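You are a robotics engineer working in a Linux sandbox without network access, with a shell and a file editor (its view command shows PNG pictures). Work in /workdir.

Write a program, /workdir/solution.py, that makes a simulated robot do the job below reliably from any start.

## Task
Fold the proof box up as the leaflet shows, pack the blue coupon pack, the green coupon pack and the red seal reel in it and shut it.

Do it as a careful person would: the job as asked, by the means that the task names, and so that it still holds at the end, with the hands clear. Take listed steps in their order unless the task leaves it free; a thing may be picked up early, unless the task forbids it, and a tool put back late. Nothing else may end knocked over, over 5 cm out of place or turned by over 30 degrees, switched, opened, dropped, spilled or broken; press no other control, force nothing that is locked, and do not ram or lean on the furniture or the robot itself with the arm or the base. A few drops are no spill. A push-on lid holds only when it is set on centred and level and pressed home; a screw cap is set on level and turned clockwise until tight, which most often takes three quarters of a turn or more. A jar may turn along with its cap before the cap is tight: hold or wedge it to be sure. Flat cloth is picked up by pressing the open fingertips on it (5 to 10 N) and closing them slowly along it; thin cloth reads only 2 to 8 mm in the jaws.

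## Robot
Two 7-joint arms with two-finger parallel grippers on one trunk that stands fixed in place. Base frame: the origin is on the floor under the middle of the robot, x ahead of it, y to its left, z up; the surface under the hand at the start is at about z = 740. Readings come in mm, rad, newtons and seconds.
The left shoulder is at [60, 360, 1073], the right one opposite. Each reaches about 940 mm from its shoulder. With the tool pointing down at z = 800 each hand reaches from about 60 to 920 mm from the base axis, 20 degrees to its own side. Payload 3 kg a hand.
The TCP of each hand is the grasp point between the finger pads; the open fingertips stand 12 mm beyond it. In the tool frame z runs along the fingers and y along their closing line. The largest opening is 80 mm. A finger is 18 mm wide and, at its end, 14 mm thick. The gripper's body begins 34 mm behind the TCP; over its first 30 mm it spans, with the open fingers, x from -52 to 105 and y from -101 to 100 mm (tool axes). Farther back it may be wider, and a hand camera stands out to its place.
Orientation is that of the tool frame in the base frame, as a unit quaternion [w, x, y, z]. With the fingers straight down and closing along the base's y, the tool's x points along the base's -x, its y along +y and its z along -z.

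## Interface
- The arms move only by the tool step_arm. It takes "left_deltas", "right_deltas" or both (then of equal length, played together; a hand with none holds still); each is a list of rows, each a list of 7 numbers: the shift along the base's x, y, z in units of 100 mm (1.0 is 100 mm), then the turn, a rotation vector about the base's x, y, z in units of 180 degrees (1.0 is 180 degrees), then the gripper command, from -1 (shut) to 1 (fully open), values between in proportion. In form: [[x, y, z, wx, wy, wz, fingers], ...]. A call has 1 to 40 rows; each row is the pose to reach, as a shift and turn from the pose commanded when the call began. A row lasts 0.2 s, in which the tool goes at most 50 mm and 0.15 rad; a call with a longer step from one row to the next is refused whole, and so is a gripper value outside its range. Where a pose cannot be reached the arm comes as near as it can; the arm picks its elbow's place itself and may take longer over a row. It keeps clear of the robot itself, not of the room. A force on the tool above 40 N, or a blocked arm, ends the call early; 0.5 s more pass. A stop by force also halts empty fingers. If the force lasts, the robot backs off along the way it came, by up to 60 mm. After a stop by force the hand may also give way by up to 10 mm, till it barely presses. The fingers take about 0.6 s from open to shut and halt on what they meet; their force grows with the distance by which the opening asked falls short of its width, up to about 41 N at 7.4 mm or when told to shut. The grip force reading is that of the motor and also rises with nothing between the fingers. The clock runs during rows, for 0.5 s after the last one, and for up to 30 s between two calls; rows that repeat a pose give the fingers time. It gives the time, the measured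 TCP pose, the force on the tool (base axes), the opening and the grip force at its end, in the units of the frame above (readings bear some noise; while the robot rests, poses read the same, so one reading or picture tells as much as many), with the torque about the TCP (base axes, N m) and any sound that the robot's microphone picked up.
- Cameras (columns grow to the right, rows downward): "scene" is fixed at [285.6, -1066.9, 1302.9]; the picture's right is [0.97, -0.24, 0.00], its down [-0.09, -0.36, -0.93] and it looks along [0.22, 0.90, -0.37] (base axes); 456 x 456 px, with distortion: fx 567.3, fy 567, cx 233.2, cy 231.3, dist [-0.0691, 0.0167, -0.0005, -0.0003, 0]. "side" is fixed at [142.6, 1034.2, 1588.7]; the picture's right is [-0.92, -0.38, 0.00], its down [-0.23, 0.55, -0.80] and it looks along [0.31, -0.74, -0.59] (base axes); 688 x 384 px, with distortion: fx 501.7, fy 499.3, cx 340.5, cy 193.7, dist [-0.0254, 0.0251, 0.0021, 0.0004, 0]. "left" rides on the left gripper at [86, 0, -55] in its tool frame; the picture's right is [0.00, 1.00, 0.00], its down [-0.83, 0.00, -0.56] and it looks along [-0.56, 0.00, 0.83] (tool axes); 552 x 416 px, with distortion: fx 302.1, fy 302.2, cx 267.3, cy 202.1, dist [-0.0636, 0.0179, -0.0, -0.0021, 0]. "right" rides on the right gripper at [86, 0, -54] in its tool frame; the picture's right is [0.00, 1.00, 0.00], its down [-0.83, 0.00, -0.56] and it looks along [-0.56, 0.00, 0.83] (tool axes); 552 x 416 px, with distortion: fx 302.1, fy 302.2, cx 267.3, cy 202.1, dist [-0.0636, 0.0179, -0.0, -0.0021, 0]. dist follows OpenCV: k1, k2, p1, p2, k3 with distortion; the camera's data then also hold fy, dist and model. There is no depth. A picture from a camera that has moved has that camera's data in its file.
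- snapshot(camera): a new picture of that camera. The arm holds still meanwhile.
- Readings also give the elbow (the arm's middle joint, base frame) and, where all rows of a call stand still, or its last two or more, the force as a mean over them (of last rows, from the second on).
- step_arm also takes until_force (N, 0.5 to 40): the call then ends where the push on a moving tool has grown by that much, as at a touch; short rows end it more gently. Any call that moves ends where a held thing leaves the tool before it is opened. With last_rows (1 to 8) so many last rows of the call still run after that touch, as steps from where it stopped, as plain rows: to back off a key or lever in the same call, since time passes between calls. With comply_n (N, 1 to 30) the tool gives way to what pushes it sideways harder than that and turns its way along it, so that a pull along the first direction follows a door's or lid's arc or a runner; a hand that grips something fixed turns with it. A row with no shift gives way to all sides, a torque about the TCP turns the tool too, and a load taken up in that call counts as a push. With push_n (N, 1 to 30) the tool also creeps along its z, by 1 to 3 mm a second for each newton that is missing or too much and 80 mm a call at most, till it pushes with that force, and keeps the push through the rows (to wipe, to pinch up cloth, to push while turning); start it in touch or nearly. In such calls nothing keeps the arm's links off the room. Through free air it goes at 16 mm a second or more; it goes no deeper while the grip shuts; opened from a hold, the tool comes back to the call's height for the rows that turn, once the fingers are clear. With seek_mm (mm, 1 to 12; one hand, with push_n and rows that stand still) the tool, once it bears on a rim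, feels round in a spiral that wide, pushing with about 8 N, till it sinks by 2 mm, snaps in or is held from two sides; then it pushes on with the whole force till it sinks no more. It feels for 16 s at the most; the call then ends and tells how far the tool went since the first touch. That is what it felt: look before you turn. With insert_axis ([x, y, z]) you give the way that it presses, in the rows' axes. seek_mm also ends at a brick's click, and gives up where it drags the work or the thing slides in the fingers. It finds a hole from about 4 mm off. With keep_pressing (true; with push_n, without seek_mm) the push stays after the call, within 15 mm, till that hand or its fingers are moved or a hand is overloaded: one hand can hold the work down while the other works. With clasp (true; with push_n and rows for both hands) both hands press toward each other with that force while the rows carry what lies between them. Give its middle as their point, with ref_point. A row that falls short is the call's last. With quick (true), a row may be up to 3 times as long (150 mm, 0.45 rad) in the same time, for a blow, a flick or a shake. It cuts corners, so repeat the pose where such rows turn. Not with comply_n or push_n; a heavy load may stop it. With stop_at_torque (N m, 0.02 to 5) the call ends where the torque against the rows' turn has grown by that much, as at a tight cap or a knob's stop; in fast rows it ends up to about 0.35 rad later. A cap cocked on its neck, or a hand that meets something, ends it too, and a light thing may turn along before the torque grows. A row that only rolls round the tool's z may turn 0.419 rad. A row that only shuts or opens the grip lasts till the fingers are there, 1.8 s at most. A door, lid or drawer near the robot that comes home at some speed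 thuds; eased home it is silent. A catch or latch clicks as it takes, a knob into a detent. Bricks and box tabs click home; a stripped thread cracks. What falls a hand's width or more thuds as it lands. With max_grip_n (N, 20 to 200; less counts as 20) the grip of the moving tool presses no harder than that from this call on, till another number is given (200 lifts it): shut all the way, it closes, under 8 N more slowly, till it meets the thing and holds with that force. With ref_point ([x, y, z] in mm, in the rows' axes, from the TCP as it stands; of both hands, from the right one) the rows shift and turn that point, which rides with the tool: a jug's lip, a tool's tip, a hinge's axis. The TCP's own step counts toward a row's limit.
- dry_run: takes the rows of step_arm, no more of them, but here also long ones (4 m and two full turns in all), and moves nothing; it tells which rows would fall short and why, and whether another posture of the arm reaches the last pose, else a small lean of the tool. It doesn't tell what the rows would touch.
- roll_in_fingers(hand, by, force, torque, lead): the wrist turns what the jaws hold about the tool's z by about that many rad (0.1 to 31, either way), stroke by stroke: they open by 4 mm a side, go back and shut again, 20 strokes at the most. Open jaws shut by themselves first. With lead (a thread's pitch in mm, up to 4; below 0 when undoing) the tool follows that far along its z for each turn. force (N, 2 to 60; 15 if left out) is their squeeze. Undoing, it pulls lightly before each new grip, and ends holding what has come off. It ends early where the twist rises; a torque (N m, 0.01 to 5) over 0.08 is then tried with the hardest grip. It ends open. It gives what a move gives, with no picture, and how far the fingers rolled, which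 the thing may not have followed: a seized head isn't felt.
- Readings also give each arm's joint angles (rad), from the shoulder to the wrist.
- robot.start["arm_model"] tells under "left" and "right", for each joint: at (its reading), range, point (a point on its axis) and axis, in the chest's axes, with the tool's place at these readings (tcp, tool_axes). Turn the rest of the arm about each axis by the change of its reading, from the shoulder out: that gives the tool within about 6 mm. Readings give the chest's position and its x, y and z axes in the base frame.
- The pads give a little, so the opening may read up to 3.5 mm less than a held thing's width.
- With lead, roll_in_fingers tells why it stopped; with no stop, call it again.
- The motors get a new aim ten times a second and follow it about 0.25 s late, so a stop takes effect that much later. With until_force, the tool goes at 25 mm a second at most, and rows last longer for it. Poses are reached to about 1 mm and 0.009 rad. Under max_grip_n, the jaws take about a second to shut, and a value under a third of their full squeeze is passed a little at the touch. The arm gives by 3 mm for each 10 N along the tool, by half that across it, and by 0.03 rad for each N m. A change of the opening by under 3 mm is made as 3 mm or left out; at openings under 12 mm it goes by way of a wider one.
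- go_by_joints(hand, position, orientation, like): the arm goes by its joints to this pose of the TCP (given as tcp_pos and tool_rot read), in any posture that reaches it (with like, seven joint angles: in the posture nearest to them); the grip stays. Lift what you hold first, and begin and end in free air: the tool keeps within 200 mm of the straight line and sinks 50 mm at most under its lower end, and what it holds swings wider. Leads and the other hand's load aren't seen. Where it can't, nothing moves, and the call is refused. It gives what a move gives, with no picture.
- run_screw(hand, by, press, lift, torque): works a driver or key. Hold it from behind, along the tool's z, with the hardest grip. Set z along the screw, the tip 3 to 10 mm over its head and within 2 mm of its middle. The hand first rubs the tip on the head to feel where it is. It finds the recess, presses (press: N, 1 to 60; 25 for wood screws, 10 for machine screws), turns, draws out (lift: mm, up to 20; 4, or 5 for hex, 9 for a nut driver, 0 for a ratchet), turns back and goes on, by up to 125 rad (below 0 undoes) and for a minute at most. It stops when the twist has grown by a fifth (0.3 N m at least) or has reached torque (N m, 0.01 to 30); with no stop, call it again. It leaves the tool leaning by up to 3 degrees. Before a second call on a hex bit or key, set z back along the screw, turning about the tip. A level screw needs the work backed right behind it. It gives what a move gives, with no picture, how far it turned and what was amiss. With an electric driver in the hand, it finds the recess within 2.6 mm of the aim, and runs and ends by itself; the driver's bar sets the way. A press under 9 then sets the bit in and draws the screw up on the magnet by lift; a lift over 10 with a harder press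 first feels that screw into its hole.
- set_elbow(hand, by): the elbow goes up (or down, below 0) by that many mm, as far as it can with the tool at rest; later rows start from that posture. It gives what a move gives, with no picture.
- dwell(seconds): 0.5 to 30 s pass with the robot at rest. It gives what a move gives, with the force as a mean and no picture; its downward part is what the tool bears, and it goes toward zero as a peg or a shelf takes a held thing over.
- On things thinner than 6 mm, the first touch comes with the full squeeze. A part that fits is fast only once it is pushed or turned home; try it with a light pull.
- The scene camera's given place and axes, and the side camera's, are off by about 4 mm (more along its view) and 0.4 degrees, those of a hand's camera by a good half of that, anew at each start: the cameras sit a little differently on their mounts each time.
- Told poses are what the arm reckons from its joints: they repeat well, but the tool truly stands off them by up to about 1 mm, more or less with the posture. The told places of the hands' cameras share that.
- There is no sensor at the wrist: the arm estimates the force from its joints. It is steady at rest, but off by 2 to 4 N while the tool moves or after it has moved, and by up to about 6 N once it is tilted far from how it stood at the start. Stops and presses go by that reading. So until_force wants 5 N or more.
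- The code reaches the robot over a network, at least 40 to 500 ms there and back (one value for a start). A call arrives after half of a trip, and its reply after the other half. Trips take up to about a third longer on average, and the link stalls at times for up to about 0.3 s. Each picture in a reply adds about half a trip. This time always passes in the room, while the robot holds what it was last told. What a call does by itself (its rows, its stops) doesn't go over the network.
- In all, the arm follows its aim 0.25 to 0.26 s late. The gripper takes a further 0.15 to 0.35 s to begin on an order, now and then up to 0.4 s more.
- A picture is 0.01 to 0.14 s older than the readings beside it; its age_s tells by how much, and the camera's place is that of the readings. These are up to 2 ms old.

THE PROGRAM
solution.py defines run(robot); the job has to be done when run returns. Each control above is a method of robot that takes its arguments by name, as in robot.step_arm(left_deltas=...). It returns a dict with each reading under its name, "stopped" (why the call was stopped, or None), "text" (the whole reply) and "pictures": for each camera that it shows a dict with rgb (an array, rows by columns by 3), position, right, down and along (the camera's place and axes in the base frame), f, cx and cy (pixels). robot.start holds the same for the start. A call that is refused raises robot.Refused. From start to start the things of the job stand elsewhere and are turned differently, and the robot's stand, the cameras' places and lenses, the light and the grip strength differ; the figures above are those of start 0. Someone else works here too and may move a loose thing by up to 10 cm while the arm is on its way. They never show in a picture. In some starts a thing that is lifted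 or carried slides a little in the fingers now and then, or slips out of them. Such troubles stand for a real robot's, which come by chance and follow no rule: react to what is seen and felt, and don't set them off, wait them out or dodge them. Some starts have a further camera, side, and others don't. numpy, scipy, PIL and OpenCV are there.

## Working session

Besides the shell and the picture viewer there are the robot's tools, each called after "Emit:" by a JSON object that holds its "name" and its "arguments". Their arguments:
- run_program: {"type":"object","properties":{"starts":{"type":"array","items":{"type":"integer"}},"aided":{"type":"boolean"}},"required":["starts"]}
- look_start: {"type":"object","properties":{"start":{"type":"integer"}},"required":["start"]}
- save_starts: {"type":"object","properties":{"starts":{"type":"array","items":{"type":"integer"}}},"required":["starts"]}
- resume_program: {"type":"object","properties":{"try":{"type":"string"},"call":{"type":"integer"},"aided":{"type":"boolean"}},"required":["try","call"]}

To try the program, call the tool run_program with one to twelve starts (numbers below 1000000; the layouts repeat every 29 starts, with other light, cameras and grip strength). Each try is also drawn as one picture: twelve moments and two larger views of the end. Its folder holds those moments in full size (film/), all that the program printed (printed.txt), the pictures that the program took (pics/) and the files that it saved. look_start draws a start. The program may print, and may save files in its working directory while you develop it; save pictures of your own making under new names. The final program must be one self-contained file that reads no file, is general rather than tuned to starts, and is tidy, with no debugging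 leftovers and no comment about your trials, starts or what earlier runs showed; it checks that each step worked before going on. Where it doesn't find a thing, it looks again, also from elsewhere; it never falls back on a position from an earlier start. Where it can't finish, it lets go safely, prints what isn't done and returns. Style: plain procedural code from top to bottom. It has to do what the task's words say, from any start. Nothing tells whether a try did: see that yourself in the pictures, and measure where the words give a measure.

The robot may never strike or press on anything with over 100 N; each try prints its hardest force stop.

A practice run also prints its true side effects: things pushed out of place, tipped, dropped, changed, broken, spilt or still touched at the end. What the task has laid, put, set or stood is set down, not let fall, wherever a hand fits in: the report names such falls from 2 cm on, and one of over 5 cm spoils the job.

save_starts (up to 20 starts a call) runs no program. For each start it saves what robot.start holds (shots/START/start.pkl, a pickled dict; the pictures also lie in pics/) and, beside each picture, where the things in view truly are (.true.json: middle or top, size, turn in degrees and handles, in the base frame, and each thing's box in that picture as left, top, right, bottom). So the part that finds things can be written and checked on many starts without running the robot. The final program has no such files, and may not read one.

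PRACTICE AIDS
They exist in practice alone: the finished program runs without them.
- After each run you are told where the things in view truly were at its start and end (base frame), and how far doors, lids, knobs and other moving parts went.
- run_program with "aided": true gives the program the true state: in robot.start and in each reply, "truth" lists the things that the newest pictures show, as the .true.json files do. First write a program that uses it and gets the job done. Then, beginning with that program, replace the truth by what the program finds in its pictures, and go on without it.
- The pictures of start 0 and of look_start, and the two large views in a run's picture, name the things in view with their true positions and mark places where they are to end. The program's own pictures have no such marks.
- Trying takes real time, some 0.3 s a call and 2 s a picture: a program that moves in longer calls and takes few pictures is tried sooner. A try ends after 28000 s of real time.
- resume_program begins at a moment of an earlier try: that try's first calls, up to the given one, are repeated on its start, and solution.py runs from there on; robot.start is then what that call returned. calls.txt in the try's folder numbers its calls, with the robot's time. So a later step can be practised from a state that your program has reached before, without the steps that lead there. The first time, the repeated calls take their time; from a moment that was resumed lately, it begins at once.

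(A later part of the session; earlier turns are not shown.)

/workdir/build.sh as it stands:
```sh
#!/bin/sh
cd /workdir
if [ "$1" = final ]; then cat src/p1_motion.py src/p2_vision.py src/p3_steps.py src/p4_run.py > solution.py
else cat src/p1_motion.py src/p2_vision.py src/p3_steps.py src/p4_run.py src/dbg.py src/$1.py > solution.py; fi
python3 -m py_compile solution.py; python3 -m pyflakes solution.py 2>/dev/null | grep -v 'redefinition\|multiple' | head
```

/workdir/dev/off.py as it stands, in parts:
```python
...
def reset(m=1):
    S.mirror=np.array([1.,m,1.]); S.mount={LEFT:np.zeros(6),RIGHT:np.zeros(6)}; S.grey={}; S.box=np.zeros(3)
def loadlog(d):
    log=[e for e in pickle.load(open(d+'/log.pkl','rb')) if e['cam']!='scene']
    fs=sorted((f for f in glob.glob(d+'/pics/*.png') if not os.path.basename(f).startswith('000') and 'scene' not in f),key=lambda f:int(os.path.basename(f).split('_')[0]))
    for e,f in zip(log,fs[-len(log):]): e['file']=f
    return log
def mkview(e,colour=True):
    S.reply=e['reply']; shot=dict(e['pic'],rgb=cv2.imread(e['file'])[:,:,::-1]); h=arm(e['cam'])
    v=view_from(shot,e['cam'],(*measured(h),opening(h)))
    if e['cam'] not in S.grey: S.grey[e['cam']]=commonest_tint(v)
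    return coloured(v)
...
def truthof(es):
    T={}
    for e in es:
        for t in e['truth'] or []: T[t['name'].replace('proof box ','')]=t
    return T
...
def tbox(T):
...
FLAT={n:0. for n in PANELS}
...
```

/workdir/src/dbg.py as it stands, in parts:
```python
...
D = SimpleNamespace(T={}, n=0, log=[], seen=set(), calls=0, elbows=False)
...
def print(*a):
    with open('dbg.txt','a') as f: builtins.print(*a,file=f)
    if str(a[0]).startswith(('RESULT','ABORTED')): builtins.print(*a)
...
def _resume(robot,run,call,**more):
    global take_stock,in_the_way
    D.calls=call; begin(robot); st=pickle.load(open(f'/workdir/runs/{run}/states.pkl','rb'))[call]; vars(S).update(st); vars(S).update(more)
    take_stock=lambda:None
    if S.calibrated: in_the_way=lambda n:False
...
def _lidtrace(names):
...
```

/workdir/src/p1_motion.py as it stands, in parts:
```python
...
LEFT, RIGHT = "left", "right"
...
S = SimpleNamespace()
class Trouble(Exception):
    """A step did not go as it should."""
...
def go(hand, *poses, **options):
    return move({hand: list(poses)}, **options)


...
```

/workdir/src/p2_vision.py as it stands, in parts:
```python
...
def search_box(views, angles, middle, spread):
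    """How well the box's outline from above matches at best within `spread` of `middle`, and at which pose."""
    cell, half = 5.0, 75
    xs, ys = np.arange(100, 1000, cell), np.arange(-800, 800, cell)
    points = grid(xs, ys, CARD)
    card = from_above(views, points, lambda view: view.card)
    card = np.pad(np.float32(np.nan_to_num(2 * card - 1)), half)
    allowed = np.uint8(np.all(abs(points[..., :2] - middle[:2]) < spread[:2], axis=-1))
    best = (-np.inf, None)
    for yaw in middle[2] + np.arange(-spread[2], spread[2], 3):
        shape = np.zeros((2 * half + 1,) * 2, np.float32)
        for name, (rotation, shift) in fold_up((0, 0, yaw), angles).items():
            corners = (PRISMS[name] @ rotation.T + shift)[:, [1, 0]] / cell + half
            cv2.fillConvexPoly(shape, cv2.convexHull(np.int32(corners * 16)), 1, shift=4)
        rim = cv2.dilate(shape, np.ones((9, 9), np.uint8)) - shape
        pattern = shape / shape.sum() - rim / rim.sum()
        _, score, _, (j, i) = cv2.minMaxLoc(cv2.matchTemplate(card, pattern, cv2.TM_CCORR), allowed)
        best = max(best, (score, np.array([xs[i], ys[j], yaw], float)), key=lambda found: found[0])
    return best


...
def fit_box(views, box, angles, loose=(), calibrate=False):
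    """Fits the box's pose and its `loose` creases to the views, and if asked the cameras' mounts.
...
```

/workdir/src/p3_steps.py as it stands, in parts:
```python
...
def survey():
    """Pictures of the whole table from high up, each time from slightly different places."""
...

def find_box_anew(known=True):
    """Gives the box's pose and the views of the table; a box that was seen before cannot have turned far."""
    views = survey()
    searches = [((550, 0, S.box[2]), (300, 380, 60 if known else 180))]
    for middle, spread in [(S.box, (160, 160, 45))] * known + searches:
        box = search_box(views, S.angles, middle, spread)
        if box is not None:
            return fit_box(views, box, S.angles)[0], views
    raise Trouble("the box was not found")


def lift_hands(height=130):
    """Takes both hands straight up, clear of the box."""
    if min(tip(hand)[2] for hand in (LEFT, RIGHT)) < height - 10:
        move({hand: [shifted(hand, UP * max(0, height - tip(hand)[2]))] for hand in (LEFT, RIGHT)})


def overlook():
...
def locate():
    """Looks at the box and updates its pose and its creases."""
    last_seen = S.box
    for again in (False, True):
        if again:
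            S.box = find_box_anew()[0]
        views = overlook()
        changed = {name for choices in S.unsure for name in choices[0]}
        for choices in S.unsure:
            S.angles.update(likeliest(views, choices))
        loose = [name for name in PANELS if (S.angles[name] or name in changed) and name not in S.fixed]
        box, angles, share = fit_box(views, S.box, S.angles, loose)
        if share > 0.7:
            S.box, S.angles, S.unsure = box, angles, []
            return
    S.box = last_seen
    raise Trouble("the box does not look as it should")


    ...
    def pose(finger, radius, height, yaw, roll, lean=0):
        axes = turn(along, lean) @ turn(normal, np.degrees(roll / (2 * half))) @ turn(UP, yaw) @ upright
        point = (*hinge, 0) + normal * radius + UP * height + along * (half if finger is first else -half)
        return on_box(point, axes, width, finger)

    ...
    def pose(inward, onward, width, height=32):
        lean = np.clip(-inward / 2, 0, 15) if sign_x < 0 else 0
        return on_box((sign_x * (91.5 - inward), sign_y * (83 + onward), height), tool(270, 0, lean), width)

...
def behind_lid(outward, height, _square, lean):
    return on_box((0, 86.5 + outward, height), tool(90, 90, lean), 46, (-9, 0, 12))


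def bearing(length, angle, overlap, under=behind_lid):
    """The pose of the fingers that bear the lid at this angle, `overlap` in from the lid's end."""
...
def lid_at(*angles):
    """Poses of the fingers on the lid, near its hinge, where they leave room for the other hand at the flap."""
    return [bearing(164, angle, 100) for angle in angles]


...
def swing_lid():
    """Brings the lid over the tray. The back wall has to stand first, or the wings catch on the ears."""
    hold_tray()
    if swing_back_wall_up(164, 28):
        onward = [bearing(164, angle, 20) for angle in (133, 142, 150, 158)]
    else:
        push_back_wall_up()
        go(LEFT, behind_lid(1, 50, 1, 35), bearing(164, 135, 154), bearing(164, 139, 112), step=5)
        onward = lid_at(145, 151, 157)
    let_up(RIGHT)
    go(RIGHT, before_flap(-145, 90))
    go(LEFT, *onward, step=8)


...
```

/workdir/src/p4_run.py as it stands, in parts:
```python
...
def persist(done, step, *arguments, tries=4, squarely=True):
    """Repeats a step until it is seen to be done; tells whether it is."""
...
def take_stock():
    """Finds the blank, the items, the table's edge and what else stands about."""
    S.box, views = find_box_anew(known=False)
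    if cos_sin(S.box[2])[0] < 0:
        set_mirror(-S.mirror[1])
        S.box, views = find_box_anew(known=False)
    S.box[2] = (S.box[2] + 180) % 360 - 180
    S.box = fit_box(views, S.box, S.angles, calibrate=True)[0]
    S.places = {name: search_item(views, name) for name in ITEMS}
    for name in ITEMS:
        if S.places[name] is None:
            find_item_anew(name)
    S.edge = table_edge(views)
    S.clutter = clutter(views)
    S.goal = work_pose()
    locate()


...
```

```bash
cd /workdir && python3 - <<'EOF'
p='src/p2_vision.py'; s=open(p).read()
s=s.replace('''    """How well the box's outline from above matches at best within `spread` of `middle`, and at which pose."""''','''    """The pose within `spread` of `middle` at which the box's outline from above matches best."""''')
s=s.replace('''key=lambda found: found[0])
    return best
''','''key=lambda found: found[0])
    return best[1]
''')
open(p,'w').write(s)
p='src/p3_steps.py'; s=open(p).read()
a=s.index('def find_box_anew('); b=s.index('def lift_hands(')
s=s[:a]+'''def find_box_anew(known=True):
    """Looks for the box all over the table and gives those views. One that was seen before cannot have turned far."""
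    views = survey()
    searches = [((550, 0, S.box[2]), (300, 380, 60 if known else 180))]
    for middle, spread in [(S.box, (160, 160, 45))] * known + searches:
        fits = []
        for choice in S.unsure[0] if S.unsure else [{}]:
            angles = {**S.angles, **choice}
            fits.append(fit_box(views, search_box(views, angles, middle, spread), angles, list(choice)))
        box, angles, share = max(fits, key=lambda fit: fit[2])
        if share > 0.4:
            S.box, S.angles = box, angles
            return views
    raise Trouble("the box was not found")


'''+s[b:]
s=s.replace('''    last_seen = S.box
    for again in (False, True):
        if again:
            S.box = find_box_anew()[0]
''','''    last_seen = S.box, dict(S.angles)
    for again in (False, True):
        if again:
            find_box_anew()
''').replace('''            S.box, S.angles, S.unsure = box, angles, []
            return
    S.box = last_seen
''','''            S.box, S.angles, S.unsure = box, angles, []
            return
        S.box, S.angles = last_seen[0], dict(last_seen[1])
''')
open(p,'w').write(s)
p='src/p4_run.py'; s=open(p).read()
s=s.replace("S.box, views = find_box_anew(known=False)","views = find_box_anew(known=False)")
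open(p,'w').write(s)
EOF
cat > dev/t_find.py <<'EOF'
exec(open('/workdir/dev/off.py').read())
for d in sorted(glob.glob('/workdir/runs/091_start*'))+sorted(glob.glob('/workdir/runs/074_start*'))+sorted(glob.glob('/workdir/runs/066_start*')):
    log=loadlog(d); reset()
    views=[mkview(e) for e in log[:6]]; T=truthof(log[:6])
    box=search_box(views,FLAT,(550,0,0),(300,380,180)); b,an,sh=fit_box(views,box,FLAT,[])
    print(d[-12:],box,b,tbox(T),round(sh,2))
EOF
python3 dev/t_find.py; cat > src/t3.py <<'EOF'
def run(robot):
    _resume(robot,'091_start4',439)
    D.force_fallback=1
    _lidtrace(['shut','swing_lid','tuck_flap'])
    print('RESULT',persist(is_shut, shut, tries=2, squarely=False))
EOF
./build.sh t3
```

```text
s/091_start1 [385.  30.   3.] [386.8  30.3   3. ] [389.2  32.2   3.1] 0.98
/091_start13 [530.  60. -33.] [530.   57.9 -32.6] [528.6  57.6 -32.4] 0.87
/091_start16 [ 610. -225.  -12.] [ 609.1 -226.   -12.8] [ 607.4 -223.5  -12.9] 0.9
/091_start18 [ 630. -155.   -6.] [ 629.1 -154.6   -6.9] [ 629.  -156.5   -7.3] 0.81
/091_start19 [ 505. -220.  -15.] [ 504.9 -220.4  -15.9] [ 505.  -219.7  -15.4] 0.98
/091_start25 [ 435. -100.   -9.] [435.1 -99.1  -9.5] [ 434.2 -100.1  -10.2] 0.51
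/091_start26 [655. -25.   3.] [652.7 -21.6   1.8] [653.8 -23.4   1.5] 0.81
s/091_start3 [685. -70.  12.] [686.3 -68.6  11.1] [686.7 -70.   10.8] 0.98
s/091_start4 [ 590. -155.   27.] [ 587.7 -151.3   26.7] [ 588.3 -152.6   26.3] 0.79
s/091_start7 [ 495. -150.   30.] [ 496.2 -151.6   29.7] [ 498.2 -152.6   29.7] 0.89
/074_start12 [ 545. -130.   24.] [ 546.8 -133.    23.8] [ 547.8 -133.    23.9] 0.93
/074_start18 [ 630. -155.   -6.] [ 629.  -154.6   -6.9] [ 629.  -156.5   -7.3] 0.8
/074_start23 [ 380. -125.   -9.] [ 379.9 -126.5   -9.8] [ 379.5 -130.6   -9.7] 0.74
/074_start27 [610. -25.  51.] [610.7 -25.4  50.4] [613.9 -26.4  50. ] 0.71
s/074_start3 [685. -70.  12.] [686.2 -68.8  11.1] [686.7 -70.   10.8] 0.97
s/074_start4 [ 590. -155.   27.] [ 587.7 -151.2   26.7] [ 588.3 -152.6   26.3] 0.79
/066_start10 [ 545.  120. -171.] [ 543.4  119.7 -170.7] [ 546.8  121.5 -171.5] 0.78
/066_start23 [ 380. -125.   -9.] [ 379.9 -126.5   -9.8] [ 379.5 -130.6   -9.7] 0.74
/066_start27 [610. -25.  51.] [610.7 -25.4  50.4] [613.9 -26.4  50. ] 0.7
```

Emit:
{"name": "resume_program", "arguments": {"try": "runs/091_start4", "call": 439, "aided": true}}

```text
start 4: the program ran to its end; ended at 1007 s after 97 calls; force stops 0; side effects: none; picture: runs/102_start4/film.png
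truly, at the start (base frame, mm): proof box middle [588.0, -153.0, 741.0], turned 26.0 degrees; blue coupon pack middle [544.0, 230.0, 750.0], turned -22.0 degrees; proof box inside top [588.0, -151.0, 743.0], turned 26.0 degrees; green coupon pack middle [838.0, 262.0, 750.0], turned 137.0 degrees; red seal reel middle [554.0, -556.0, 751.0], turned 60.0 degrees; proof box left front ear middle [535.0, -305.0, 741.0], turned to -0.0 degrees (shut 90.0, open 0.0); proof box wall top middle [650.0, -277.0, 741.0], turned to -0.0 degrees (shut 90.0, open 0.0); proof box front wall middle [637.0, -252.0, 741.0], turned to -0.0 degrees (shut 90.0, open 0.0); proof box inner wall middle [662.0, -301.0, 741.0], turned to -0.0 degrees (shut 90.0, open 0.0); proof box lid flap middle [447.0, 131.0, 741.0], turned to 0.0 degrees (shut 90.0, open 0.0); proof box left side middle [485.0, -204.0, 741.0], turned to 0.0 degrees (shut 90.0, open 0.0); proof box lid middle [492.0, 41.0, 741.0], turned to -0.0 degrees (shut 90.0, open 0.0); proof box right lid wing middle [586.0, 91.0, 741.0], turned to 0.0 degrees (shut 90.0, open 0.0); proof box left lid wing middle [396.0, -3.0, 741.0], turned to 0.0 degrees (shut 90.0, open 0.0); proof box right front ear middle [742.0, -202.0, 741.0], turned to -0.0 degrees (shut 90.0, open 0.0); proof box left back ear middle [436.0, -105.0, 741.0], turned to 0.0 degrees (shut 90.0, open 0.0)
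truly, at the end (base frame, mm): proof box middle [582.0, -290.0, 741.0], turned 2.0 degrees; blue coupon pack middle [609.0, -253.0, 753.0], turned -1.0 degrees; proof box inside top [582.0, -289.0, 743.0], turned 2.0 degrees; green coupon pack middle [613.0, -317.0, 753.0], turned -178.0 degrees; red seal reel middle [527.0, -294.0, 754.0], turned 68.0 degrees; proof box lid flap middle [577.0, -130.0, 941.0], turned to 67.8 degrees (shut 90.0, open 0.0); proof box lid middle [578.0, -142.0, 851.0], turned to 27.7 degrees (shut 90.0, open 0.0); proof box right lid wing middle [665.0, -156.0, 860.0], turned to 89.6 degrees (shut 90.0, open 0.0); proof box left lid wing middle [491.0, -161.0, 860.0], turned to 89.2 degrees (shut 90.0, open 0.0); proof box wall top middle [585.0, -374.0, 790.0], turned to 89.4 degrees (shut 90.0, open 0.0); proof box inner wall middle [584.0, -370.0, 766.0], turned to 89.7 degrees (shut 90.0, open 0.0); proof box front wall middle [585.0, -377.0, 766.0], turned to 89.4 degrees (shut 90.0, open 0.0); proof box right side middle [674.0, -288.0, 766.0], turned to 89.2 degrees (shut 90.0, open 0.0); proof box left side middle [490.0, -293.0, 766.0], turned to 89.2 degrees (shut 90.0, open 0.0); proof box right back ear middle [644.0, -204.0, 766.0], turned to 87.5 degrees (shut 90.0, open 0.0); proof box left back ear middle [515.0, -208.0, 766.0], turned to 88.2 degrees (shut 90.0, open 0.0)
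truly, parts that move: proof box left front ear turns from 90 (shut) to 0 (open) degrees: -0 at the start, -0 to 89.6 on the way, 89.6 at the end; proof box wall top turns from 90 (shut) to 0 (open) degrees: -0 at the start, -0 to 89.4 on the way, 89.4 at the end; proof box front wall turns from 90 (shut) to 0 (open) degrees: -0 at the start, -0 to 89.4 on the way, 89.4 at the end; proof box inner wall turns from 90 (shut) to 0 (open) degrees: -0 at the start, -0 to 89.9 on the way, 89.7 at the end; proof box lid flap turns from 90 (shut) to 0 (open) degrees: 0 at the start, 0 to 68.3 on the way, 67.8 at the end; proof box left side turns from 90 (shut) to 0 (open) degrees: 0 at the start, 0 to 89.2 on the way, 89.2 at the end; proof box lid turns from 90 (shut) to 0 (open) degrees: -0 at the start, -0 to 57.6 on the way, 27.7 at the end; proof box right lid wing turns from 90 (shut) to 0 (open) degrees: 0 at the start, 0 to 89.7 on the way, 89.6 at the end
RESULT False
```

```bash
cd /workdir && cat runs/102_*/dbg.txt | cut -c1-200
```

```text
  449 L1222 l bw 26.6 lid 48.8 lf 68.1 ears None None tilt 0 fwY [-86.7   1. ] flaphinge [170.4 181. ] L [169.1 171.9] [ 1.3 -1.9] R [-72.   62.5] [ 2.3 21.3]
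  #451 back_wall_seen 35 true 37.7 35.3
  453 L1222 l bw 48.2 lid 33.0 lf 68.0 ears 87.9 86.1 tilt 0 fwY [-86.7   1. ] flaphinge [143.4 198. ] L [132.3  35.2] [0.8 0.4] R [-71.8  62.5] [ 2.8 21.4]
  455 L1225 l bw 89.0 lid 23.5 lf 68.0 ears 89.5 89.5 tilt 0 fwY [-86.7   1. ] flaphinge [ 24.3 200. ] L [87.4 49.6] [ 4.5 14.3] R [-71.9  62.5] [ 3.1 22.7]
  458 L1226 l bw 69.5 lid 28.3 lf 68.0 ears 88.1 88.0 tilt 0 fwY [-144.9    1. ] flaphinge [ 23.4 208. ] L [49.  84.1] [ 0.4 -0.4] R [-71.6  39.9] [0.6 1.2]
  460 L1228 r bw 69.4 lid 28.4 lf 68.0 ears 88.1 88.0 tilt 0 fwY [-144.9    1. ] flaphinge [ 23.4 208. ] L [49.1 84.1] [ 0.3 -0.7] R [-71.4  57. ] [0.4 0.2]
  462 L1229 r bw 69.3 lid 28.5 lf 68.0 ears 88.1 88.0 tilt 0 fwY [-144.9    1. ] flaphinge [ 23.4 208. ] L [49.2 84.1] [ 0.6 -0.7] R [-144.3   90.4] [3.6 0.2]
  464 L1230 l bw 79.5 lid 33.2 lf 68.0 ears 88.8 88.8 tilt 0 fwY [-144.9    1. ] flaphinge [-25.7 199. ] L [29.  75.1] [0.8 0.7] R [-144.5   90.4] [3.8 0.1]
  466 L1235 l bw 82.2 lid 33.2 lf 68.0 ears 89.0 89.0 tilt 0 fwY [-144.9    1. ] flaphinge [-34.7 196. ] L [26.6 72.8] [2. 3.] R [-144.3   90.4] [3.8 0.2]
  468 L1236 r bw 82.7 lid 31.4 lf 68.0 ears 89.0 89.0 tilt 0 fwY [-144.9    1. ] flaphinge [-32.7 198. ] L [26.8 71.8] [1.7 1.5] R [-77.5  76.5] [3.3 0.3]
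  470 L1237 l bw 84.5 lid 31.4 lf 68.0 ears 89.2 89.2 tilt 0 fwY [-144.9    1. ] flaphinge [-38.7 196. ] L [25.6 69.1] [2.1 2.7] R [-74.1  65.1] [0.7 0.9]
  472 L1238 l bw 90.5 lid 32.1 lf 68.0 ears 90.0 90.0 tilt 0 fwY [-145.9    1. ] flaphinge [-60.7 187. ] L [22.8 60.5] [1.7 3. ] R [-74.1  65.1] [0.8 0.9]
  474 L1241 r bw 90.5 lid 30.9 lf 68.0 ears 90.0 90.0 tilt 0 fwY [-145.9    1. ] flaphinge [-58.7 189. ] L [23.  59.8] [2.6 3.1] R [-135.1   90.5] [ 2.  -1.1]
  476 L1256 l bw 90.5 lid 28.8 lf 68.0 ears 90.0 90.0 tilt 0 fwY [-148.9    1. ] flaphinge [-55.7 192. ] L [23.1 55.1] [2.  3.8] R [-230.3  150.4] [1.7 2.5]
  479 L1258 l bw 90.0 lid 36.2 lf 67.9 ears 89.6 89.6 tilt 0 fwY [-251.8    1. ] flaphinge [-174.8  181. ] L [-85.6  62.5] [-0.1  1.4] R [-230.2  150.1] [1.2 2.1]
  481 L1259 l bw 90.5 lid 36.6 lf 67.9 ears 90.0 90.0 tilt 0 fwY [-258.8    2. ] flaphinge [-184.8  179. ] L [-85.9  49.7] [2. 8.] R [-229.8  150.2] [1.2 2.1]
  484 L1261 l bw 88.1 lid 34.7 lf 67.9 ears 89.4 89.4 tilt 0 fwY [-259.8    1. ] flaphinge [-172.8  187. ] L [-85.8  62.4] [ 0.5 -0.2] R [-229.9  150.1] [1.3 2.1]
  #487 go_by_joints left 
#502 shut: [ 583.2 -288.     1.9] err [1.8 0.4 0.3] | bw=45 lid=22 flap=70 nw=91 fw=98 | TRUE fw=89 iw=90 lfe=90 llw=89 ls=89 lid=21 lf=68 rfe=90 rlw=90 rs=89 wt=89
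  512 L1222 l bw 48 lid 21.4 lf 67.9 ears None None tilt 0 fwY [-86.9   1. ] flaphinge [174.2 191. ] L [168.1 169.9] [ 1.6 -0.7] R [-71.5  62.6] [ 2.9 22.2]
  #514 back_wall_seen 50 true 48.5 21.4
  516 L1222 l bw 74.3 lid 30.3 lf 67.9 ears 88.4 88.4 tilt 0 fwY [-87.   1.] flaphinge [ 58.1 205. ] L [ 65.  183.9] [0.9 1.1] R [-71.6  62.6] [ 3.  21.8]
  #518 back_wall_seen 75 true 74.3 30.3
  520 L1222 l bw 87.9 lid 36.6 lf 67.9 ears 89.4 89.4 tilt 0 fwY [-87.   1.] flaphinge [ -4.9 184. ] L [  8.8 167.3] [0.6 0.6] R [-71.6  62.6] [ 2.7 21.5]
  522 L1228 r bw 87.9 lid 36.6 lf 67.9 ears 89.4 89.4 tilt 0 fwY [-87.   1.] flaphinge [ -4.9 184. ] L [  8.9 167.2] [0.7 0.5] R [-71.4  71.7] [2.  0.2]
  524 L1229 r bw 88.0 lid 36.6 lf 67.8 ears 89.4 89.4 tilt 0 fwY [-87.   1.] flaphinge [ -4.9 184. ] L [  8.9 167.3] [1. 0.] R [-145.3   90.2] [ 3.9 -0.6]
  #525 [990] shut/swing_lid/traced  left hand out of reach, approached as far as the arm can: row 9 (row 9: the arm is stretched; short by 4.0 mm and 0.017 rad) ('l', [585.0, -310.0, 874.0], [-0.5, 1.
  526 L1230 l bw 90.5 lid 57.6 lf 67.8 ears 90.0 90.0 tilt 0 fwY [-89.   1.] flaphinge [-54. 136.] L [-34.1 125.3] [1.6 0.7] R [-144.9   90. ] [ 4.  -0.3]
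shut: a pose is out of reach
  TROUBLE 526 [('shut', 1250), ('swing_lid', 1230), ('go', 176), ('traced', 1514), ('move', 171)]
  #534 go_by_joints left 
#536 persist: [ 584.  -290.2    1.9] err [1.9 0.2 0.2] | bw=43 lid=41 flap=70 nw=96 fw=98 | TRUE lbe=88 lid=28 rbe=88
RESULT False
```

```bash
cd /workdir && python3 - <<'EOF'
p='src/p3_steps.py'; s=open(p).read()
s=s.replace('''        go(LEFT, behind_lid(1, 50, 1, 35), bearing(164, 135, 154), bearing(164, 139, 112), step=5)
        onward = lid_at(145, 151, 157)
''','''        go(LEFT, behind_lid(1, 50, 1, 35), behind_lid(-10, 78, 1, 35), behind_lid(-32, 82, 1, 28), step=6)
        onward = lid_at(143, 150, 157)
''')
open(p,'w').write(s)
EOF
./build.sh t3
```

```text
(no output)
```

Emit:
{"name": "resume_program", "arguments": {"try": "runs/091_start4", "call": 439, "aided": true}}

```text
start 4: the program ran to its end; ended at 1026 s after 123 calls; force stops 1, the hardest at 43 N; side effects: none; picture: runs/103_start4/film.png
truly, at the start (base frame, mm): proof box middle [588.0, -153.0, 741.0], turned 26.0 degrees; blue coupon pack middle [544.0, 230.0, 750.0], turned -22.0 degrees; proof box inside top [588.0, -151.0, 743.0], turned 26.0 degrees; green coupon pack middle [838.0, 262.0, 750.0], turned 137.0 degrees; red seal reel middle [554.0, -556.0, 751.0], turned 60.0 degrees; proof box left front ear middle [535.0, -305.0, 741.0], turned to -0.0 degrees (shut 90.0, open 0.0); proof box wall top middle [650.0, -277.0, 741.0], turned to -0.0 degrees (shut 90.0, open 0.0); proof box front wall middle [637.0, -252.0, 741.0], turned to -0.0 degrees (shut 90.0, open 0.0); proof box inner wall middle [662.0, -301.0, 741.0], turned to -0.0 degrees (shut 90.0, open 0.0); proof box lid flap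 middle [447.0, 131.0, 741.0], turned to 0.0 degrees (shut 90.0, open 0.0); proof box left side middle [485.0, -204.0, 741.0], turned to 0.0 degrees (shut 90.0, open 0.0); proof box lid middle [492.0, 41.0, 741.0], turned to -0.0 degrees (shut 90.0, open 0.0); proof box right lid wing middle [586.0, 91.0, 741.0], turned to 0.0 degrees (shut 90.0, open 0.0); proof box left lid wing middle [396.0, -3.0, 741.0], turned to 0.0 degrees (shut 90.0, open 0.0); proof box right front ear middle [742.0, -202.0, 741.0], turned to -0.0 degrees (shut 90.0, open 0.0); proof box left back ear middle [436.0, -105.0, 741.0], turned to 0.0 degrees (shut 90.0, open 0.0)
truly, at the end (base frame, mm): proof box middle [582.0, -141.0, 741.0], turned 2.0 degrees; blue coupon pack middle [609.0, -97.0, 753.0], turned 2.0 degrees; proof box inside top [582.0, -139.0, 743.0], turned 2.0 degrees; green coupon pack middle [614.0, -167.0, 753.0], turned -179.0 degrees; red seal reel middle [528.0, -143.0, 754.0], turned 69.0 degrees; proof box wall top middle [585.0, -224.0, 790.0], turned to 90.0 degrees (shut 90.0, open 0.0); proof box lid middle [582.0, -133.0, 789.0], turned to 92.7 degrees (shut 90.0, open 0.0); proof box lid flap middle [585.0, -216.0, 770.0], turned to 86.9 degrees (shut 90.0, open 0.0); proof box inner wall middle [585.0, -220.0, 766.0], turned to 89.2 degrees (shut 90.0, open 0.0); proof box front wall middle [585.0, -227.0, 766.0], turned to 89.4 degrees (shut 90.0, open 0.0); proof box right lid wing middle [669.0, -133.0, 771.0], turned to 89.0 degrees (shut 90.0, open 0.0); proof box right side middle [674.0, -137.0, 766.0], turned to 89.2 degrees (shut 90.0, open 0.0); proof box left lid wing middle [495.0, -140.0, 771.0], turned to 88.7 degrees (shut 90.0, open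 0.0); proof box left side middle [490.0, -144.0, 766.0], turned to 89.2 degrees (shut 90.0, open 0.0); proof box back wall middle [579.0, -53.0, 766.0], turned to 87.3 degrees (shut 90.0, open 0.0); proof box right back ear middle [644.0, -55.0, 766.0], turned to 89.4 degrees (shut 90.0, open 0.0)
truly, parts that move: proof box left front ear turns from 90 (shut) to 0 (open) degrees: -0 at the start, -0 to 89.6 on the way, 89.6 at the end; proof box wall top turns from 90 (shut) to 0 (open) degrees: -0 at the start, -0 to 90 on the way, 90 at the end; proof box front wall turns from 90 (shut) to 0 (open) degrees: -0 at the start, -0 to 90.6 on the way, 89.4 at the end; proof box inner wall turns from 90 (shut) to 0 (open) degrees: -0 at the start, -0 to 89.9 on the way, 89.2 at the end; proof box lid flap turns from 90 (shut) to 0 (open) degrees: 0 at the start, 0 to 96.6 on the way, 86.9 at the end; proof box left side turns from 90 (shut) to 0 (open) degrees: 0 at the start, 0 to 89.3 on the way, 89.2 at the end; proof box lid turns from 90 (shut) to 0 (open) degrees: -0 at the start, -0 to 92.8 on the way, 92.7 at the end; proof box right lid wing turns from 90 (shut) to 0 (open) degrees: 0 at the start, 0 to 89.7 on the way, 89 at the end
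RESULT True
```

```bash
cd /workdir && cat runs/103_*/dbg.txt | cut -c1-200
```

```text
  449 L1222 l bw 26.7 lid 48.9 lf 68.1 ears None None tilt 0 fwY [-86.7   1. ] flaphinge [169.4 182. ] L [168.6 172.3] [ 2.2 -1.9] R [-72.4  62.5] [ 2.5 21.7]
  #451 back_wall_seen 35 true 38.1 35.0
  453 L1222 l bw 48.8 lid 32.4 lf 68.1 ears 87.9 86.2 tilt 0 fwY [-86.7   1. ] flaphinge [143.4 199. ] L [132.1  35.4] [0.8 0.2] R [-72.   62.6] [ 3.1 21.2]
  455 L1225 l bw 88.7 lid 23.1 lf 68.0 ears 89.5 89.5 tilt 0 fwY [-86.7   1. ] flaphinge [ 26.3 201. ] L [88.  49.5] [ 4.3 13.2] R [-72.1  62.6] [ 3.5 22.9]
  458 L1226 l bw 90.5 lid 44.3 lf 68.0 ears 90.0 90.0 tilt 0 fwY [-86.7   1. ] flaphinge [-29.7 165. ] L [54.4 82.6] [3.6 0.5] R [-72.8  62.4] [ 2.5 22.4]
  460 L1228 r bw 90.5 lid 44.8 lf 68.0 ears 90.0 90.0 tilt 0 fwY [-86.7   1. ] flaphinge [-30.7 164. ] L [54.5 82.7] [1.6 1.4] R [-71.3  71.8] [1.9 0.5]
  462 L1229 r bw 90.5 lid 44.3 lf 68.0 ears 90.0 90.0 tilt 0 fwY [-87.8   1. ] flaphinge [-29.7 165. ] L [54.8 82.6] [2.2 1.2] R [-145.5   90.2] [1.8 1.7]
  464 L1230 l bw 90.5 lid 48.8 lf 67.9 ears 90.0 90.0 tilt 0 fwY [-113.8    1. ] flaphinge [-64.8 156. ] L [29.  77.1] [2.1 2.9] R [-145.4   90. ] [1.3 1.8]
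  466 L1235 l bw 90.5 lid 55.2 lf 67.9 ears 90.0 90.0 tilt 0 fwY [-114.8    1. ] flaphinge [-76.8 141. ] L [26.  73.5] [1.6 4.9] R [-145.1   90. ] [1.4 1.8]
  468 L1236 r bw 90.4 lid 56.0 lf 78.7 ears 89.9 89.9 tilt 0 fwY [-114.8    1. ] flaphinge [-77.8 140. ] L [26.7 72.7] [1.8 4.3] R [-78.2  76.6] [0.5 2.6]
  470 L1237 l bw 90.1 lid 58.9 lf 89.6 ears 89.7 89.7 tilt 0 fwY [-114.8    2. ] flaphinge [-80.8 133. ] L [25.9 71. ] [3.6 7.8] R [-75.2  64.9] [-2.5  1.5]
  472 L1238 l bw 90.6 lid 58.9 lf 89.4 ears 90.5 90.5 tilt 0 fwY [-114.8    2. ] flaphinge [-82.8 132. ] L [24.6 70.5] [12.1 25.1] R [-76.3  64. ] [-5.3 -2.3]
  474 L1243 r bw 90.5 lid 58.6 lf 90.2 ears 90.5 90.5 tilt 0 fwY [-115.8    2. ] flaphinge [-82.8 133. ] L [24.4 70.8] [11.2 25.1] R [-75.7  64.6] [-7.5 -1.4]
  476 L1243 r bw 90.5 lid 58.4 lf 90.9 ears 90.0 90.0 tilt 0 fwY [-115.8    2. ] flaphinge [-81.8 134. ] L [24.5 70.6] [11.1 25.1] R [-75.   65.2] [-9.8  0.1]
  478 L1243 r bw 90.0 lid 58.8 lf 91.5 ears 89.6 89.6 tilt 0 fwY [-115.8    2. ] flaphinge [-81.8 134. ] L [25.  70.7] [12.2 25.4] R [-73.7  65.5] [-11.7   1. ]
  480 L1243 r bw 89.2 lid 59.3 lf 92.3 ears 89.5 89.5 tilt 0 fwY [-115.8    2. ] flaphinge [-80.8 135. ] L [25.8 70.7] [13.8 25.8] R [-72.7  65.8] [-13.3   1.2]
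  482 L1243 r bw 88.7 lid 59.6 lf 92.7 ears 89.5 89.5 tilt 0 fwY [-115.8    2. ] flaphinge [-79.8 135. ] L [26.6 70.9] [15.1 26.2] R [-71.5  66.7] [-14.5   2. ]
  484 L1243 r bw 87.6 lid 60.8 lf 93.0 ears 89.4 89.4 tilt 0 fwY [-115.9    2. ] flaphinge [-78.9 135. ] L [27.5 71.1] [16.7 26.4] R [-70.4  66.5] [-15.8   2.5]
  486 L1243 r bw 86.6 lid 61.5 lf 93.4 ears 89.3 89.3 tilt 0 fwY [-115.9    2. ] flaphinge [-77.9 135. ] L [28.3 70.9] [18.5 26.5] R [-69.2  66.9] [-16.7   2.9]
  488 L1243 r bw 85.9 lid 61.9 lf 94.0 ears 89.3 89.3 tilt 0 fwY [-115.9    2. ] flaphinge [-76.9 136. ] L [28.8 71.1] [20.2 27.2] R [-67.7  67.7] [-18.3   3. ]
  490 L1243 r bw 84.2 lid 63.5 lf 94.4 ears 89.1 89.1 tilt 0 fwY [-115.9    2. ] flaphinge [-75.9 136. ] L [30. 71.] [22.7 27.3] R [-66.2  67.7] [-19.9   4. ]
  492 L1243 r bw 82.9 lid 64.6 lf 95.0 ears 89.0 89.0 tilt 0 fwY [-115.9    2. ] flaphinge [-73.9 137. ] L [31.1 70.9] [24.8 27.3] R [-64.7  68.2] [-21.3   4.6]
  494 L1243 r bw 82.8 lid 64.3 lf 95.7 ears 89.0 89.0 tilt 0 fwY [-115.9    2. ] flaphinge [-73.9 138. ] L [31.2 71.1] [24.8 27.5] R [-63.9  69.2] [-22.8   5.6]
  496 L1243 r bw 82.6 lid 64.1 lf 96.5 ears 89.0 89.0 tilt 0 fwY [-115.9    2. ] flaphinge [-72.9 138. ] L [31.2 71.5] [25.  27.6] R [-63.   69.8] [-24.7   7.4]
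shut: the flap does not go in
  TROUBLE 496 [('shut', 1255), ('tuck_flap', 1244)]
  #498 [915] let_go/grip/traced stopped in row 1 (left hand): the force on the tool passed its limit at 43 N (the readings are from  ('l', [581.0, -72.0, 823.0], [-2.7, 2.0, 4.9])
  #503 go_by_joints left 
#505 persist: [ 582.1 -147.6    2.3] err [1.4 0.2 0.3] | bw=47 lid=36 flap=65 nw=91 fw=91 | TRUE fw=89 iw=90 lfe=90 llw=89 ls=89 lid=35 lf=56 rbe=88 rlw=90 rs=89 wt=90
  515 L1222 l bw 47.8 lid 35.3 lf 55.6 ears None None tilt 0 fwY [-86.4   1. ] flaphinge [137.8 199. ] L [166.3 166.4] [ 1.1 -1.6] R [-71.5  62.7] [ 2.8 22.4]
  #517 back_wall_seen 75 true 47.8 35.3
  519 L1222 l bw 64.9 lid 42.2 lf 55.6 ears 88.1 87.7 tilt 0 fwY [-86.4   1. ] flaphinge [ 58.7 201. ] L [ 66.6 180.5] [ 0.7 -0.4] R [-71.6  62.7] [ 2.6 22.1]
  #521 back_wall_seen 70 true 64.9 42.2
  523 L1222 l bw 77.5 lid 49.3 lf 55.6 ears 88.6 88.6 tilt 0 fwY [-86.4   1. ] flaphinge [ -1.3 179. ] L [  9.3 167.6] [ 2.1 -1.3] R [-71.7  62.7] [ 3.1 21.7]
  525 L1228 r bw 77.3 lid 49.6 lf 55.6 ears 88.6 88.6 tilt 0 fwY [-87.4   1. ] flaphinge [ -1.3 179. ] L [  9.4 167.7] [ 1.9 -0.9] R [-71.7  71.6] [ 3.  -0.1]
  527 L1229 r bw 77.4 lid 49.4 lf 55.6 ears 88.6 88.6 tilt 0 fwY [-87.4   1. ] flaphinge [ -1.3 179. ] L [  9.3 167.9] [ 1.4 -0.8] R [-145.    89.8] [3.  0.9]
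  529 L1230 l bw 90.5 lid 67.5 lf 55.7 ears 90.0 90.0 tilt 0 fwY [-86.4   1. ] flaphinge [-65.4 111. ] L [-45.3 104.7] [1.5 0.4] R [-144.6   89.8] [2.7 0.5]
  531 L1235 l bw 85.6 lid 77.0 lf 56.1 ears 89.2 89.2 tilt 0 fwY [-83.4   1. ] flaphinge [-61.4  98. ] L [27.2 72.2] [-0.2  1.3] R [-144.6   89.8] [2.8 0.3]
  533 L1236 r bw 85.6 lid 77.3 lf 74.2 ears 89.2 89.2 tilt 0 fwY [-83.4   1. ] flaphinge [-62.4  97. ] L [27.6 71.7] [0.9 0.8] R [-77.9  76. ] [-0.2  2.4]
  535 L1237 l bw 86.0 lid 80.0 lf 82.7 ears 89.3 89.3 tilt 0 fwY [-82.4   1. ] flaphinge [-63.4  89. ] L [26.4 68.3] [2.4 0.5] R [-74.4  65.3] [0.6 3. ]
  537 L1238 l bw 90.4 lid 75.3 lf 88.2 ears 89.9 89.9 tilt 0 fwY [-82.4   1. ] flaphinge [-67.4  90. ] L [22.3 68.6] [ 6.  17.9] R [-75.5  65.4] [-1.9  1.9]
  539 L1243 r bw 90.4 lid 75.3 lf 89.3 ears 89.8 89.8 tilt 0 fwY [-81.4   1. ] flaphinge [-66.4  90. ] L [22.4 68.6] [ 6.1 17.8] R [-75.   65.3] [-4.2  2.3]
  541 L1243 r bw 90.2 lid 75.4 lf 89.7 ears 89.7 89.7 tilt 0 fwY [-81.4   1. ] flaphinge [-66.4  90. ] L [22.7 68.6] [ 6.6 17.8] R [-74.4  65. ] [-6.6  2.1]
  543 L1243 r bw 90.1 lid 75.6 lf 94.3 ears 89.6 89.6 tilt 0 fwY [-81.4   1. ] flaphinge [-66.4  90. ] L [23.  68.7] [ 7.5 18.1] R [-72.2  65.5] [-6.6  1.3]
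  545 L1243 r bw 86.8 lid 86.7 lf 90.6 ears 89.3 89.3 tilt 0 fwY [-79.4   1. ] flaphinge [-65.4  68. ] L [24.1 60.6] [3.8 5.1] R [-67.2  64.3] [-1.3 -0.3]
  547 L1241 r bw 87.0 lid 88.1 lf 90.0 ears 89.4 89.4 tilt 0 fwY [-79.4   1. ] flaphinge [-66.4  63. ] L [23.6 59.1] [0.5 2.3] R [-134.3   89.9] [ 2.6 -1.3]
  549 L1256 l bw 87.4 lid 92.8 lf 86.8 ears 89.4 89.4 tilt 0 fwY [-79.4   1. ] flaphinge [-66.4  49. ] L [23.3 53.9] [0.2 0.6] R [-229.5  150. ] [3.5 1.4]
  552 L1258 l bw 87.4 lid 92.8 lf 86.8 ears None 89.4 tilt 0 fwY [-79.4   1. ] flaphinge [-66.4  49. ] L [-84.6  62.2] [-0.5  0.6] R [-229.5  149.9] [2.9 1.8]
  554 L1259 l bw 87.3 lid 92.8 lf 86.8 ears None 89.4 tilt 0 fwY [-79.4   1. ] flaphinge [-67.4  49. ] L [-85.6  51.4] [ 1.6 10.4] R [-229.2  150.1] [2.9 1.9]
  557 L1261 l bw 87.3 lid 92.7 lf 86.9 ears None 89.4 tilt 0 fwY [-79.4   1. ] flaphinge [-67.4  49. ] L [-85.   61.8] [ 0. -1.] R [-229.2  149.9] [2.9 1.7]
  #560 go_by_joints left 
#562 shut: [ 583.1 -140.3    2.2] err [0.9 0.3 0.1] | bw=88 lid=89 flap=90 nw=91 fw=92 | TRUE bw=87 lid=93 lf=87
RESULT True
```

```bash
cd /workdir && python3 - <<'EOF'
p='src/p3_steps.py'; s=open(p).read()
s=s.replace('''behind_lid(-10, 78, 1, 35), behind_lid(-32, 82, 1, 28), step=6)''','''behind_lid(-10, 78, 1, 35), behind_lid(-30, 85, 1, 30), behind_lid(-49, 96, 1, 25), step=6)''')
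open(p,'w').write(s)
EOF
./build.sh t3
```

```text
(no output)
```

Emit:
{"name": "resume_program", "arguments": {"try": "runs/091_start4", "call": 439, "aided": true}}

```text
start 4: the program ran to its end; ended at 929 s after 50 calls; force stops 0; side effects: none; picture: runs/104_start4/film.png
truly, at the start (base frame, mm): proof box middle [588.0, -153.0, 741.0], turned 26.0 degrees; blue coupon pack middle [544.0, 230.0, 750.0], turned -22.0 degrees; proof box inside top [588.0, -151.0, 743.0], turned 26.0 degrees; green coupon pack middle [838.0, 262.0, 750.0], turned 137.0 degrees; red seal reel middle [554.0, -556.0, 751.0], turned 60.0 degrees; proof box left front ear middle [535.0, -305.0, 741.0], turned to -0.0 degrees (shut 90.0, open 0.0); proof box wall top middle [650.0, -277.0, 741.0], turned to -0.0 degrees (shut 90.0, open 0.0); proof box front wall middle [637.0, -252.0, 741.0], turned to -0.0 degrees (shut 90.0, open 0.0); proof box inner wall middle [662.0, -301.0, 741.0], turned to -0.0 degrees (shut 90.0, open 0.0); proof box lid flap middle [447.0, 131.0, 741.0], turned to 0.0 degrees (shut 90.0, open 0.0); proof box left side middle [485.0, -204.0, 741.0], turned to 0.0 degrees (shut 90.0, open 0.0); proof box lid middle [492.0, 41.0, 741.0], turned to -0.0 degrees (shut 90.0, open 0.0); proof box right lid wing middle [586.0, 91.0, 741.0], turned to 0.0 degrees (shut 90.0, open 0.0); proof box left lid wing middle [396.0, -3.0, 741.0], turned to 0.0 degrees (shut 90.0, open 0.0); proof box right front ear middle [742.0, -202.0, 741.0], turned to -0.0 degrees (shut 90.0, open 0.0); proof box left back ear middle [436.0, -105.0, 741.0], turned to 0.0 degrees (shut 90.0, open 0.0)
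truly, at the end (base frame, mm): proof box middle [578.0, -117.0, 741.0], turned 2.0 degrees; blue coupon pack middle [604.0, -74.0, 753.0], turned 2.0 degrees; proof box inside top [578.0, -115.0, 743.0], turned 2.0 degrees; green coupon pack middle [609.0, -141.0, 753.0], turned -178.0 degrees; red seal reel middle [523.0, -120.0, 754.0], turned 69.0 degrees; proof box wall top middle [581.0, -200.0, 790.0], turned to 90.0 degrees (shut 90.0, open 0.0); proof box lid middle [577.0, -110.0, 789.0], turned to 92.7 degrees (shut 90.0, open 0.0); proof box lid flap middle [580.0, -192.0, 770.0], turned to 86.9 degrees (shut 90.0, open 0.0); proof box inner wall middle [581.0, -197.0, 766.0], turned to 89.2 degrees (shut 90.0, open 0.0); proof box front wall middle [581.0, -204.0, 766.0], turned to 89.4 degrees (shut 90.0, open 0.0); proof box right lid wing middle [665.0, -110.0, 771.0], turned to 89.1 degrees (shut 90.0, open 0.0); proof box right side middle [669.0, -114.0, 766.0], turned to 89.2 degrees (shut 90.0, open 0.0); proof box left lid wing middle [490.0, -116.0, 771.0], turned to 88.7 degrees (shut 90.0, open 0.0); proof box left side middle [486.0, -120.0, 766.0], turned to 89.2 degrees (shut 90.0, open 0.0); proof box back wall middle [575.0, -29.0, 766.0], turned to 87.3 degrees (shut 90.0, open 0.0); proof box right back ear middle [639.0, -31.0, 766.0], turned to 89.4 degrees (shut 90.0, open 0.0)
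truly, parts that move: proof box left front ear turns from 90 (shut) to 0 (open) degrees: -0 at the start, -0 to -0 on the way, -0 at the end; proof box wall top turns from 90 (shut) to 0 (open) degrees: -0 at the start, -0 to 90 on the way, 90 at the end; proof box front wall turns from 90 (shut) to 0 (open) degrees: -0 at the start, -0 to 89.4 on the way, 89.4 at the end; proof box inner wall turns from 90 (shut) to 0 (open) degrees: -0 at the start, -0 to 89.9 on the way, 89.2 at the end; proof box lid flap turns from 90 (shut) to 0 (open) degrees: 0 at the start, 0 to 97.2 on the way, 86.9 at the end; proof box left side turns from 90 (shut) to 0 (open) degrees: 0 at the start, 0 to 89.2 on the way, 89.2 at the end; proof box lid turns from 90 (shut) to 0 (open) degrees: -0 at the start, -0 to 92.7 on the way, 92.7 at the end; proof box right lid wing turns from 90 (shut) to 0 (open) degrees: 0 at the start, 0 to 89.7 on the way, 89.1 at the end
RESULT True
```

```bash
cd /workdir && cat runs/104_*/dbg.txt | cut -c1-200 | tail -n +5
```

```text
  458 L1226 l bw 90.5 lid 46.9 lf 67.9 ears 90.1 90.1 tilt 0 fwY [-86.8   1. ] flaphinge [-34.7 160. ] L [37.7 96.5] [ 2.7 -0.6] R [-72.1  62.5] [ 0.4 23.2]
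  460 L1228 r bw 90.5 lid 46.6 lf 67.9 ears 90.0 90.0 tilt 0 fwY [-87.8   1. ] flaphinge [-34.7 160. ] L [36.8 96.6] [1.3 0.4] R [-71.6  71.4] [0.6 0.7]
  462 L1229 r bw 90.5 lid 45.9 lf 67.9 ears 90.0 90.0 tilt 0 fwY [-88.8   1. ] flaphinge [-33.7 162. ] L [37.3 96.8] [0.8 1.2] R [-144.9   90.2] [2.6 0.9]
  464 L1230 l bw 90.5 lid 65.7 lf 67.9 ears 90.0 90.0 tilt 0 fwY [-88.8   1. ] flaphinge [-65.8 115. ] L [28.8 75.6] [2.1 1.1] R [-145.    90.2] [2. 1.]
  466 L1235 l bw 90.5 lid 69.5 lf 67.9 ears 90.0 90.0 tilt 0 fwY [-89.8   1. ] flaphinge [-69.8 105. ] L [26.2 72.1] [1.1 2.3] R [-144.7   90.2] [2.  0.8]
  468 L1236 r bw 88.5 lid 72.4 lf 95.0 ears 89.5 89.5 tilt 0 fwY [-89.8   1. ] flaphinge [-69.8 103. ] L [26.5 71.7] [1.6 0.9] R [-77.5  76.7] [0.3 2.8]
  470 L1237 l bw 85.8 lid 78.7 lf 97.2 ears 89.3 89.3 tilt 0 fwY [-87.8   1. ] flaphinge [-68.8  93. ] L [26.2 68.5] [1.6 2.2] R [-74.1  64.9] [-1.5  1.4]
  472 L1238 l bw 86.7 lid 84.5 lf 93.4 ears 89.3 89.3 tilt 0 fwY [-87.8   2. ] flaphinge [-72.8  74. ] L [23.2 61.6] [3.7 5.9] R [-75.3  64.6] [-3.7  0.8]
  474 L1241 r bw 86.9 lid 87.1 lf 90.4 ears 89.3 89.3 tilt 0 fwY [-87.8   1. ] flaphinge [-73.8  67. ] L [22.8 59.4] [-0.2  2.2] R [-134.9   90.1] [2.  0.5]
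  476 L1256 l bw 87.3 lid 92.2 lf 87.3 ears 89.4 89.4 tilt 0 fwY [-87.8   1. ] flaphinge [-74.8  51. ] L [22.4 54.3] [-0.5  1.5] R [-230.3  150. ] [2.5 1.7]
  479 L1258 l bw 87.3 lid 92.2 lf 87.3 ears 89.4 89.4 tilt 0 fwY [-87.8   1. ] flaphinge [-74.8  51. ] L [-85.4  61.8] [1.1 0. ] R [-230.2  149.9] [1.6 1.3]
  481 L1259 l bw 87.4 lid 92.7 lf 86.9 ears None 89.4 tilt 0 fwY [-87.8   1. ] flaphinge [-75.8  49. ] L [-85.7  51.4] [ 3.7 10.8] R [-229.9  150.1] [1.8 1.3]
  484 L1261 l bw 87.3 lid 92.7 lf 86.9 ears 89.4 None tilt 0 fwY [-88.8   1. ] flaphinge [-75.8  49. ] L [-85.4  62.2] [ 0.1 -1.2] R [-230.   149.8] [1.8 1.5]
  #487 go_by_joints left 
#489 shut: [ 578.7 -116.5    2.3] err [0.9 0.5 0.4] | bw=87 lid=89 flap=68 nw=91 fw=91 | TRUE bw=87 fw=89 iw=89 llw=89 ls=89 lid=93 lf=87 rbe=89 rlw=89 rs=89 wt=90
RESULT True
```

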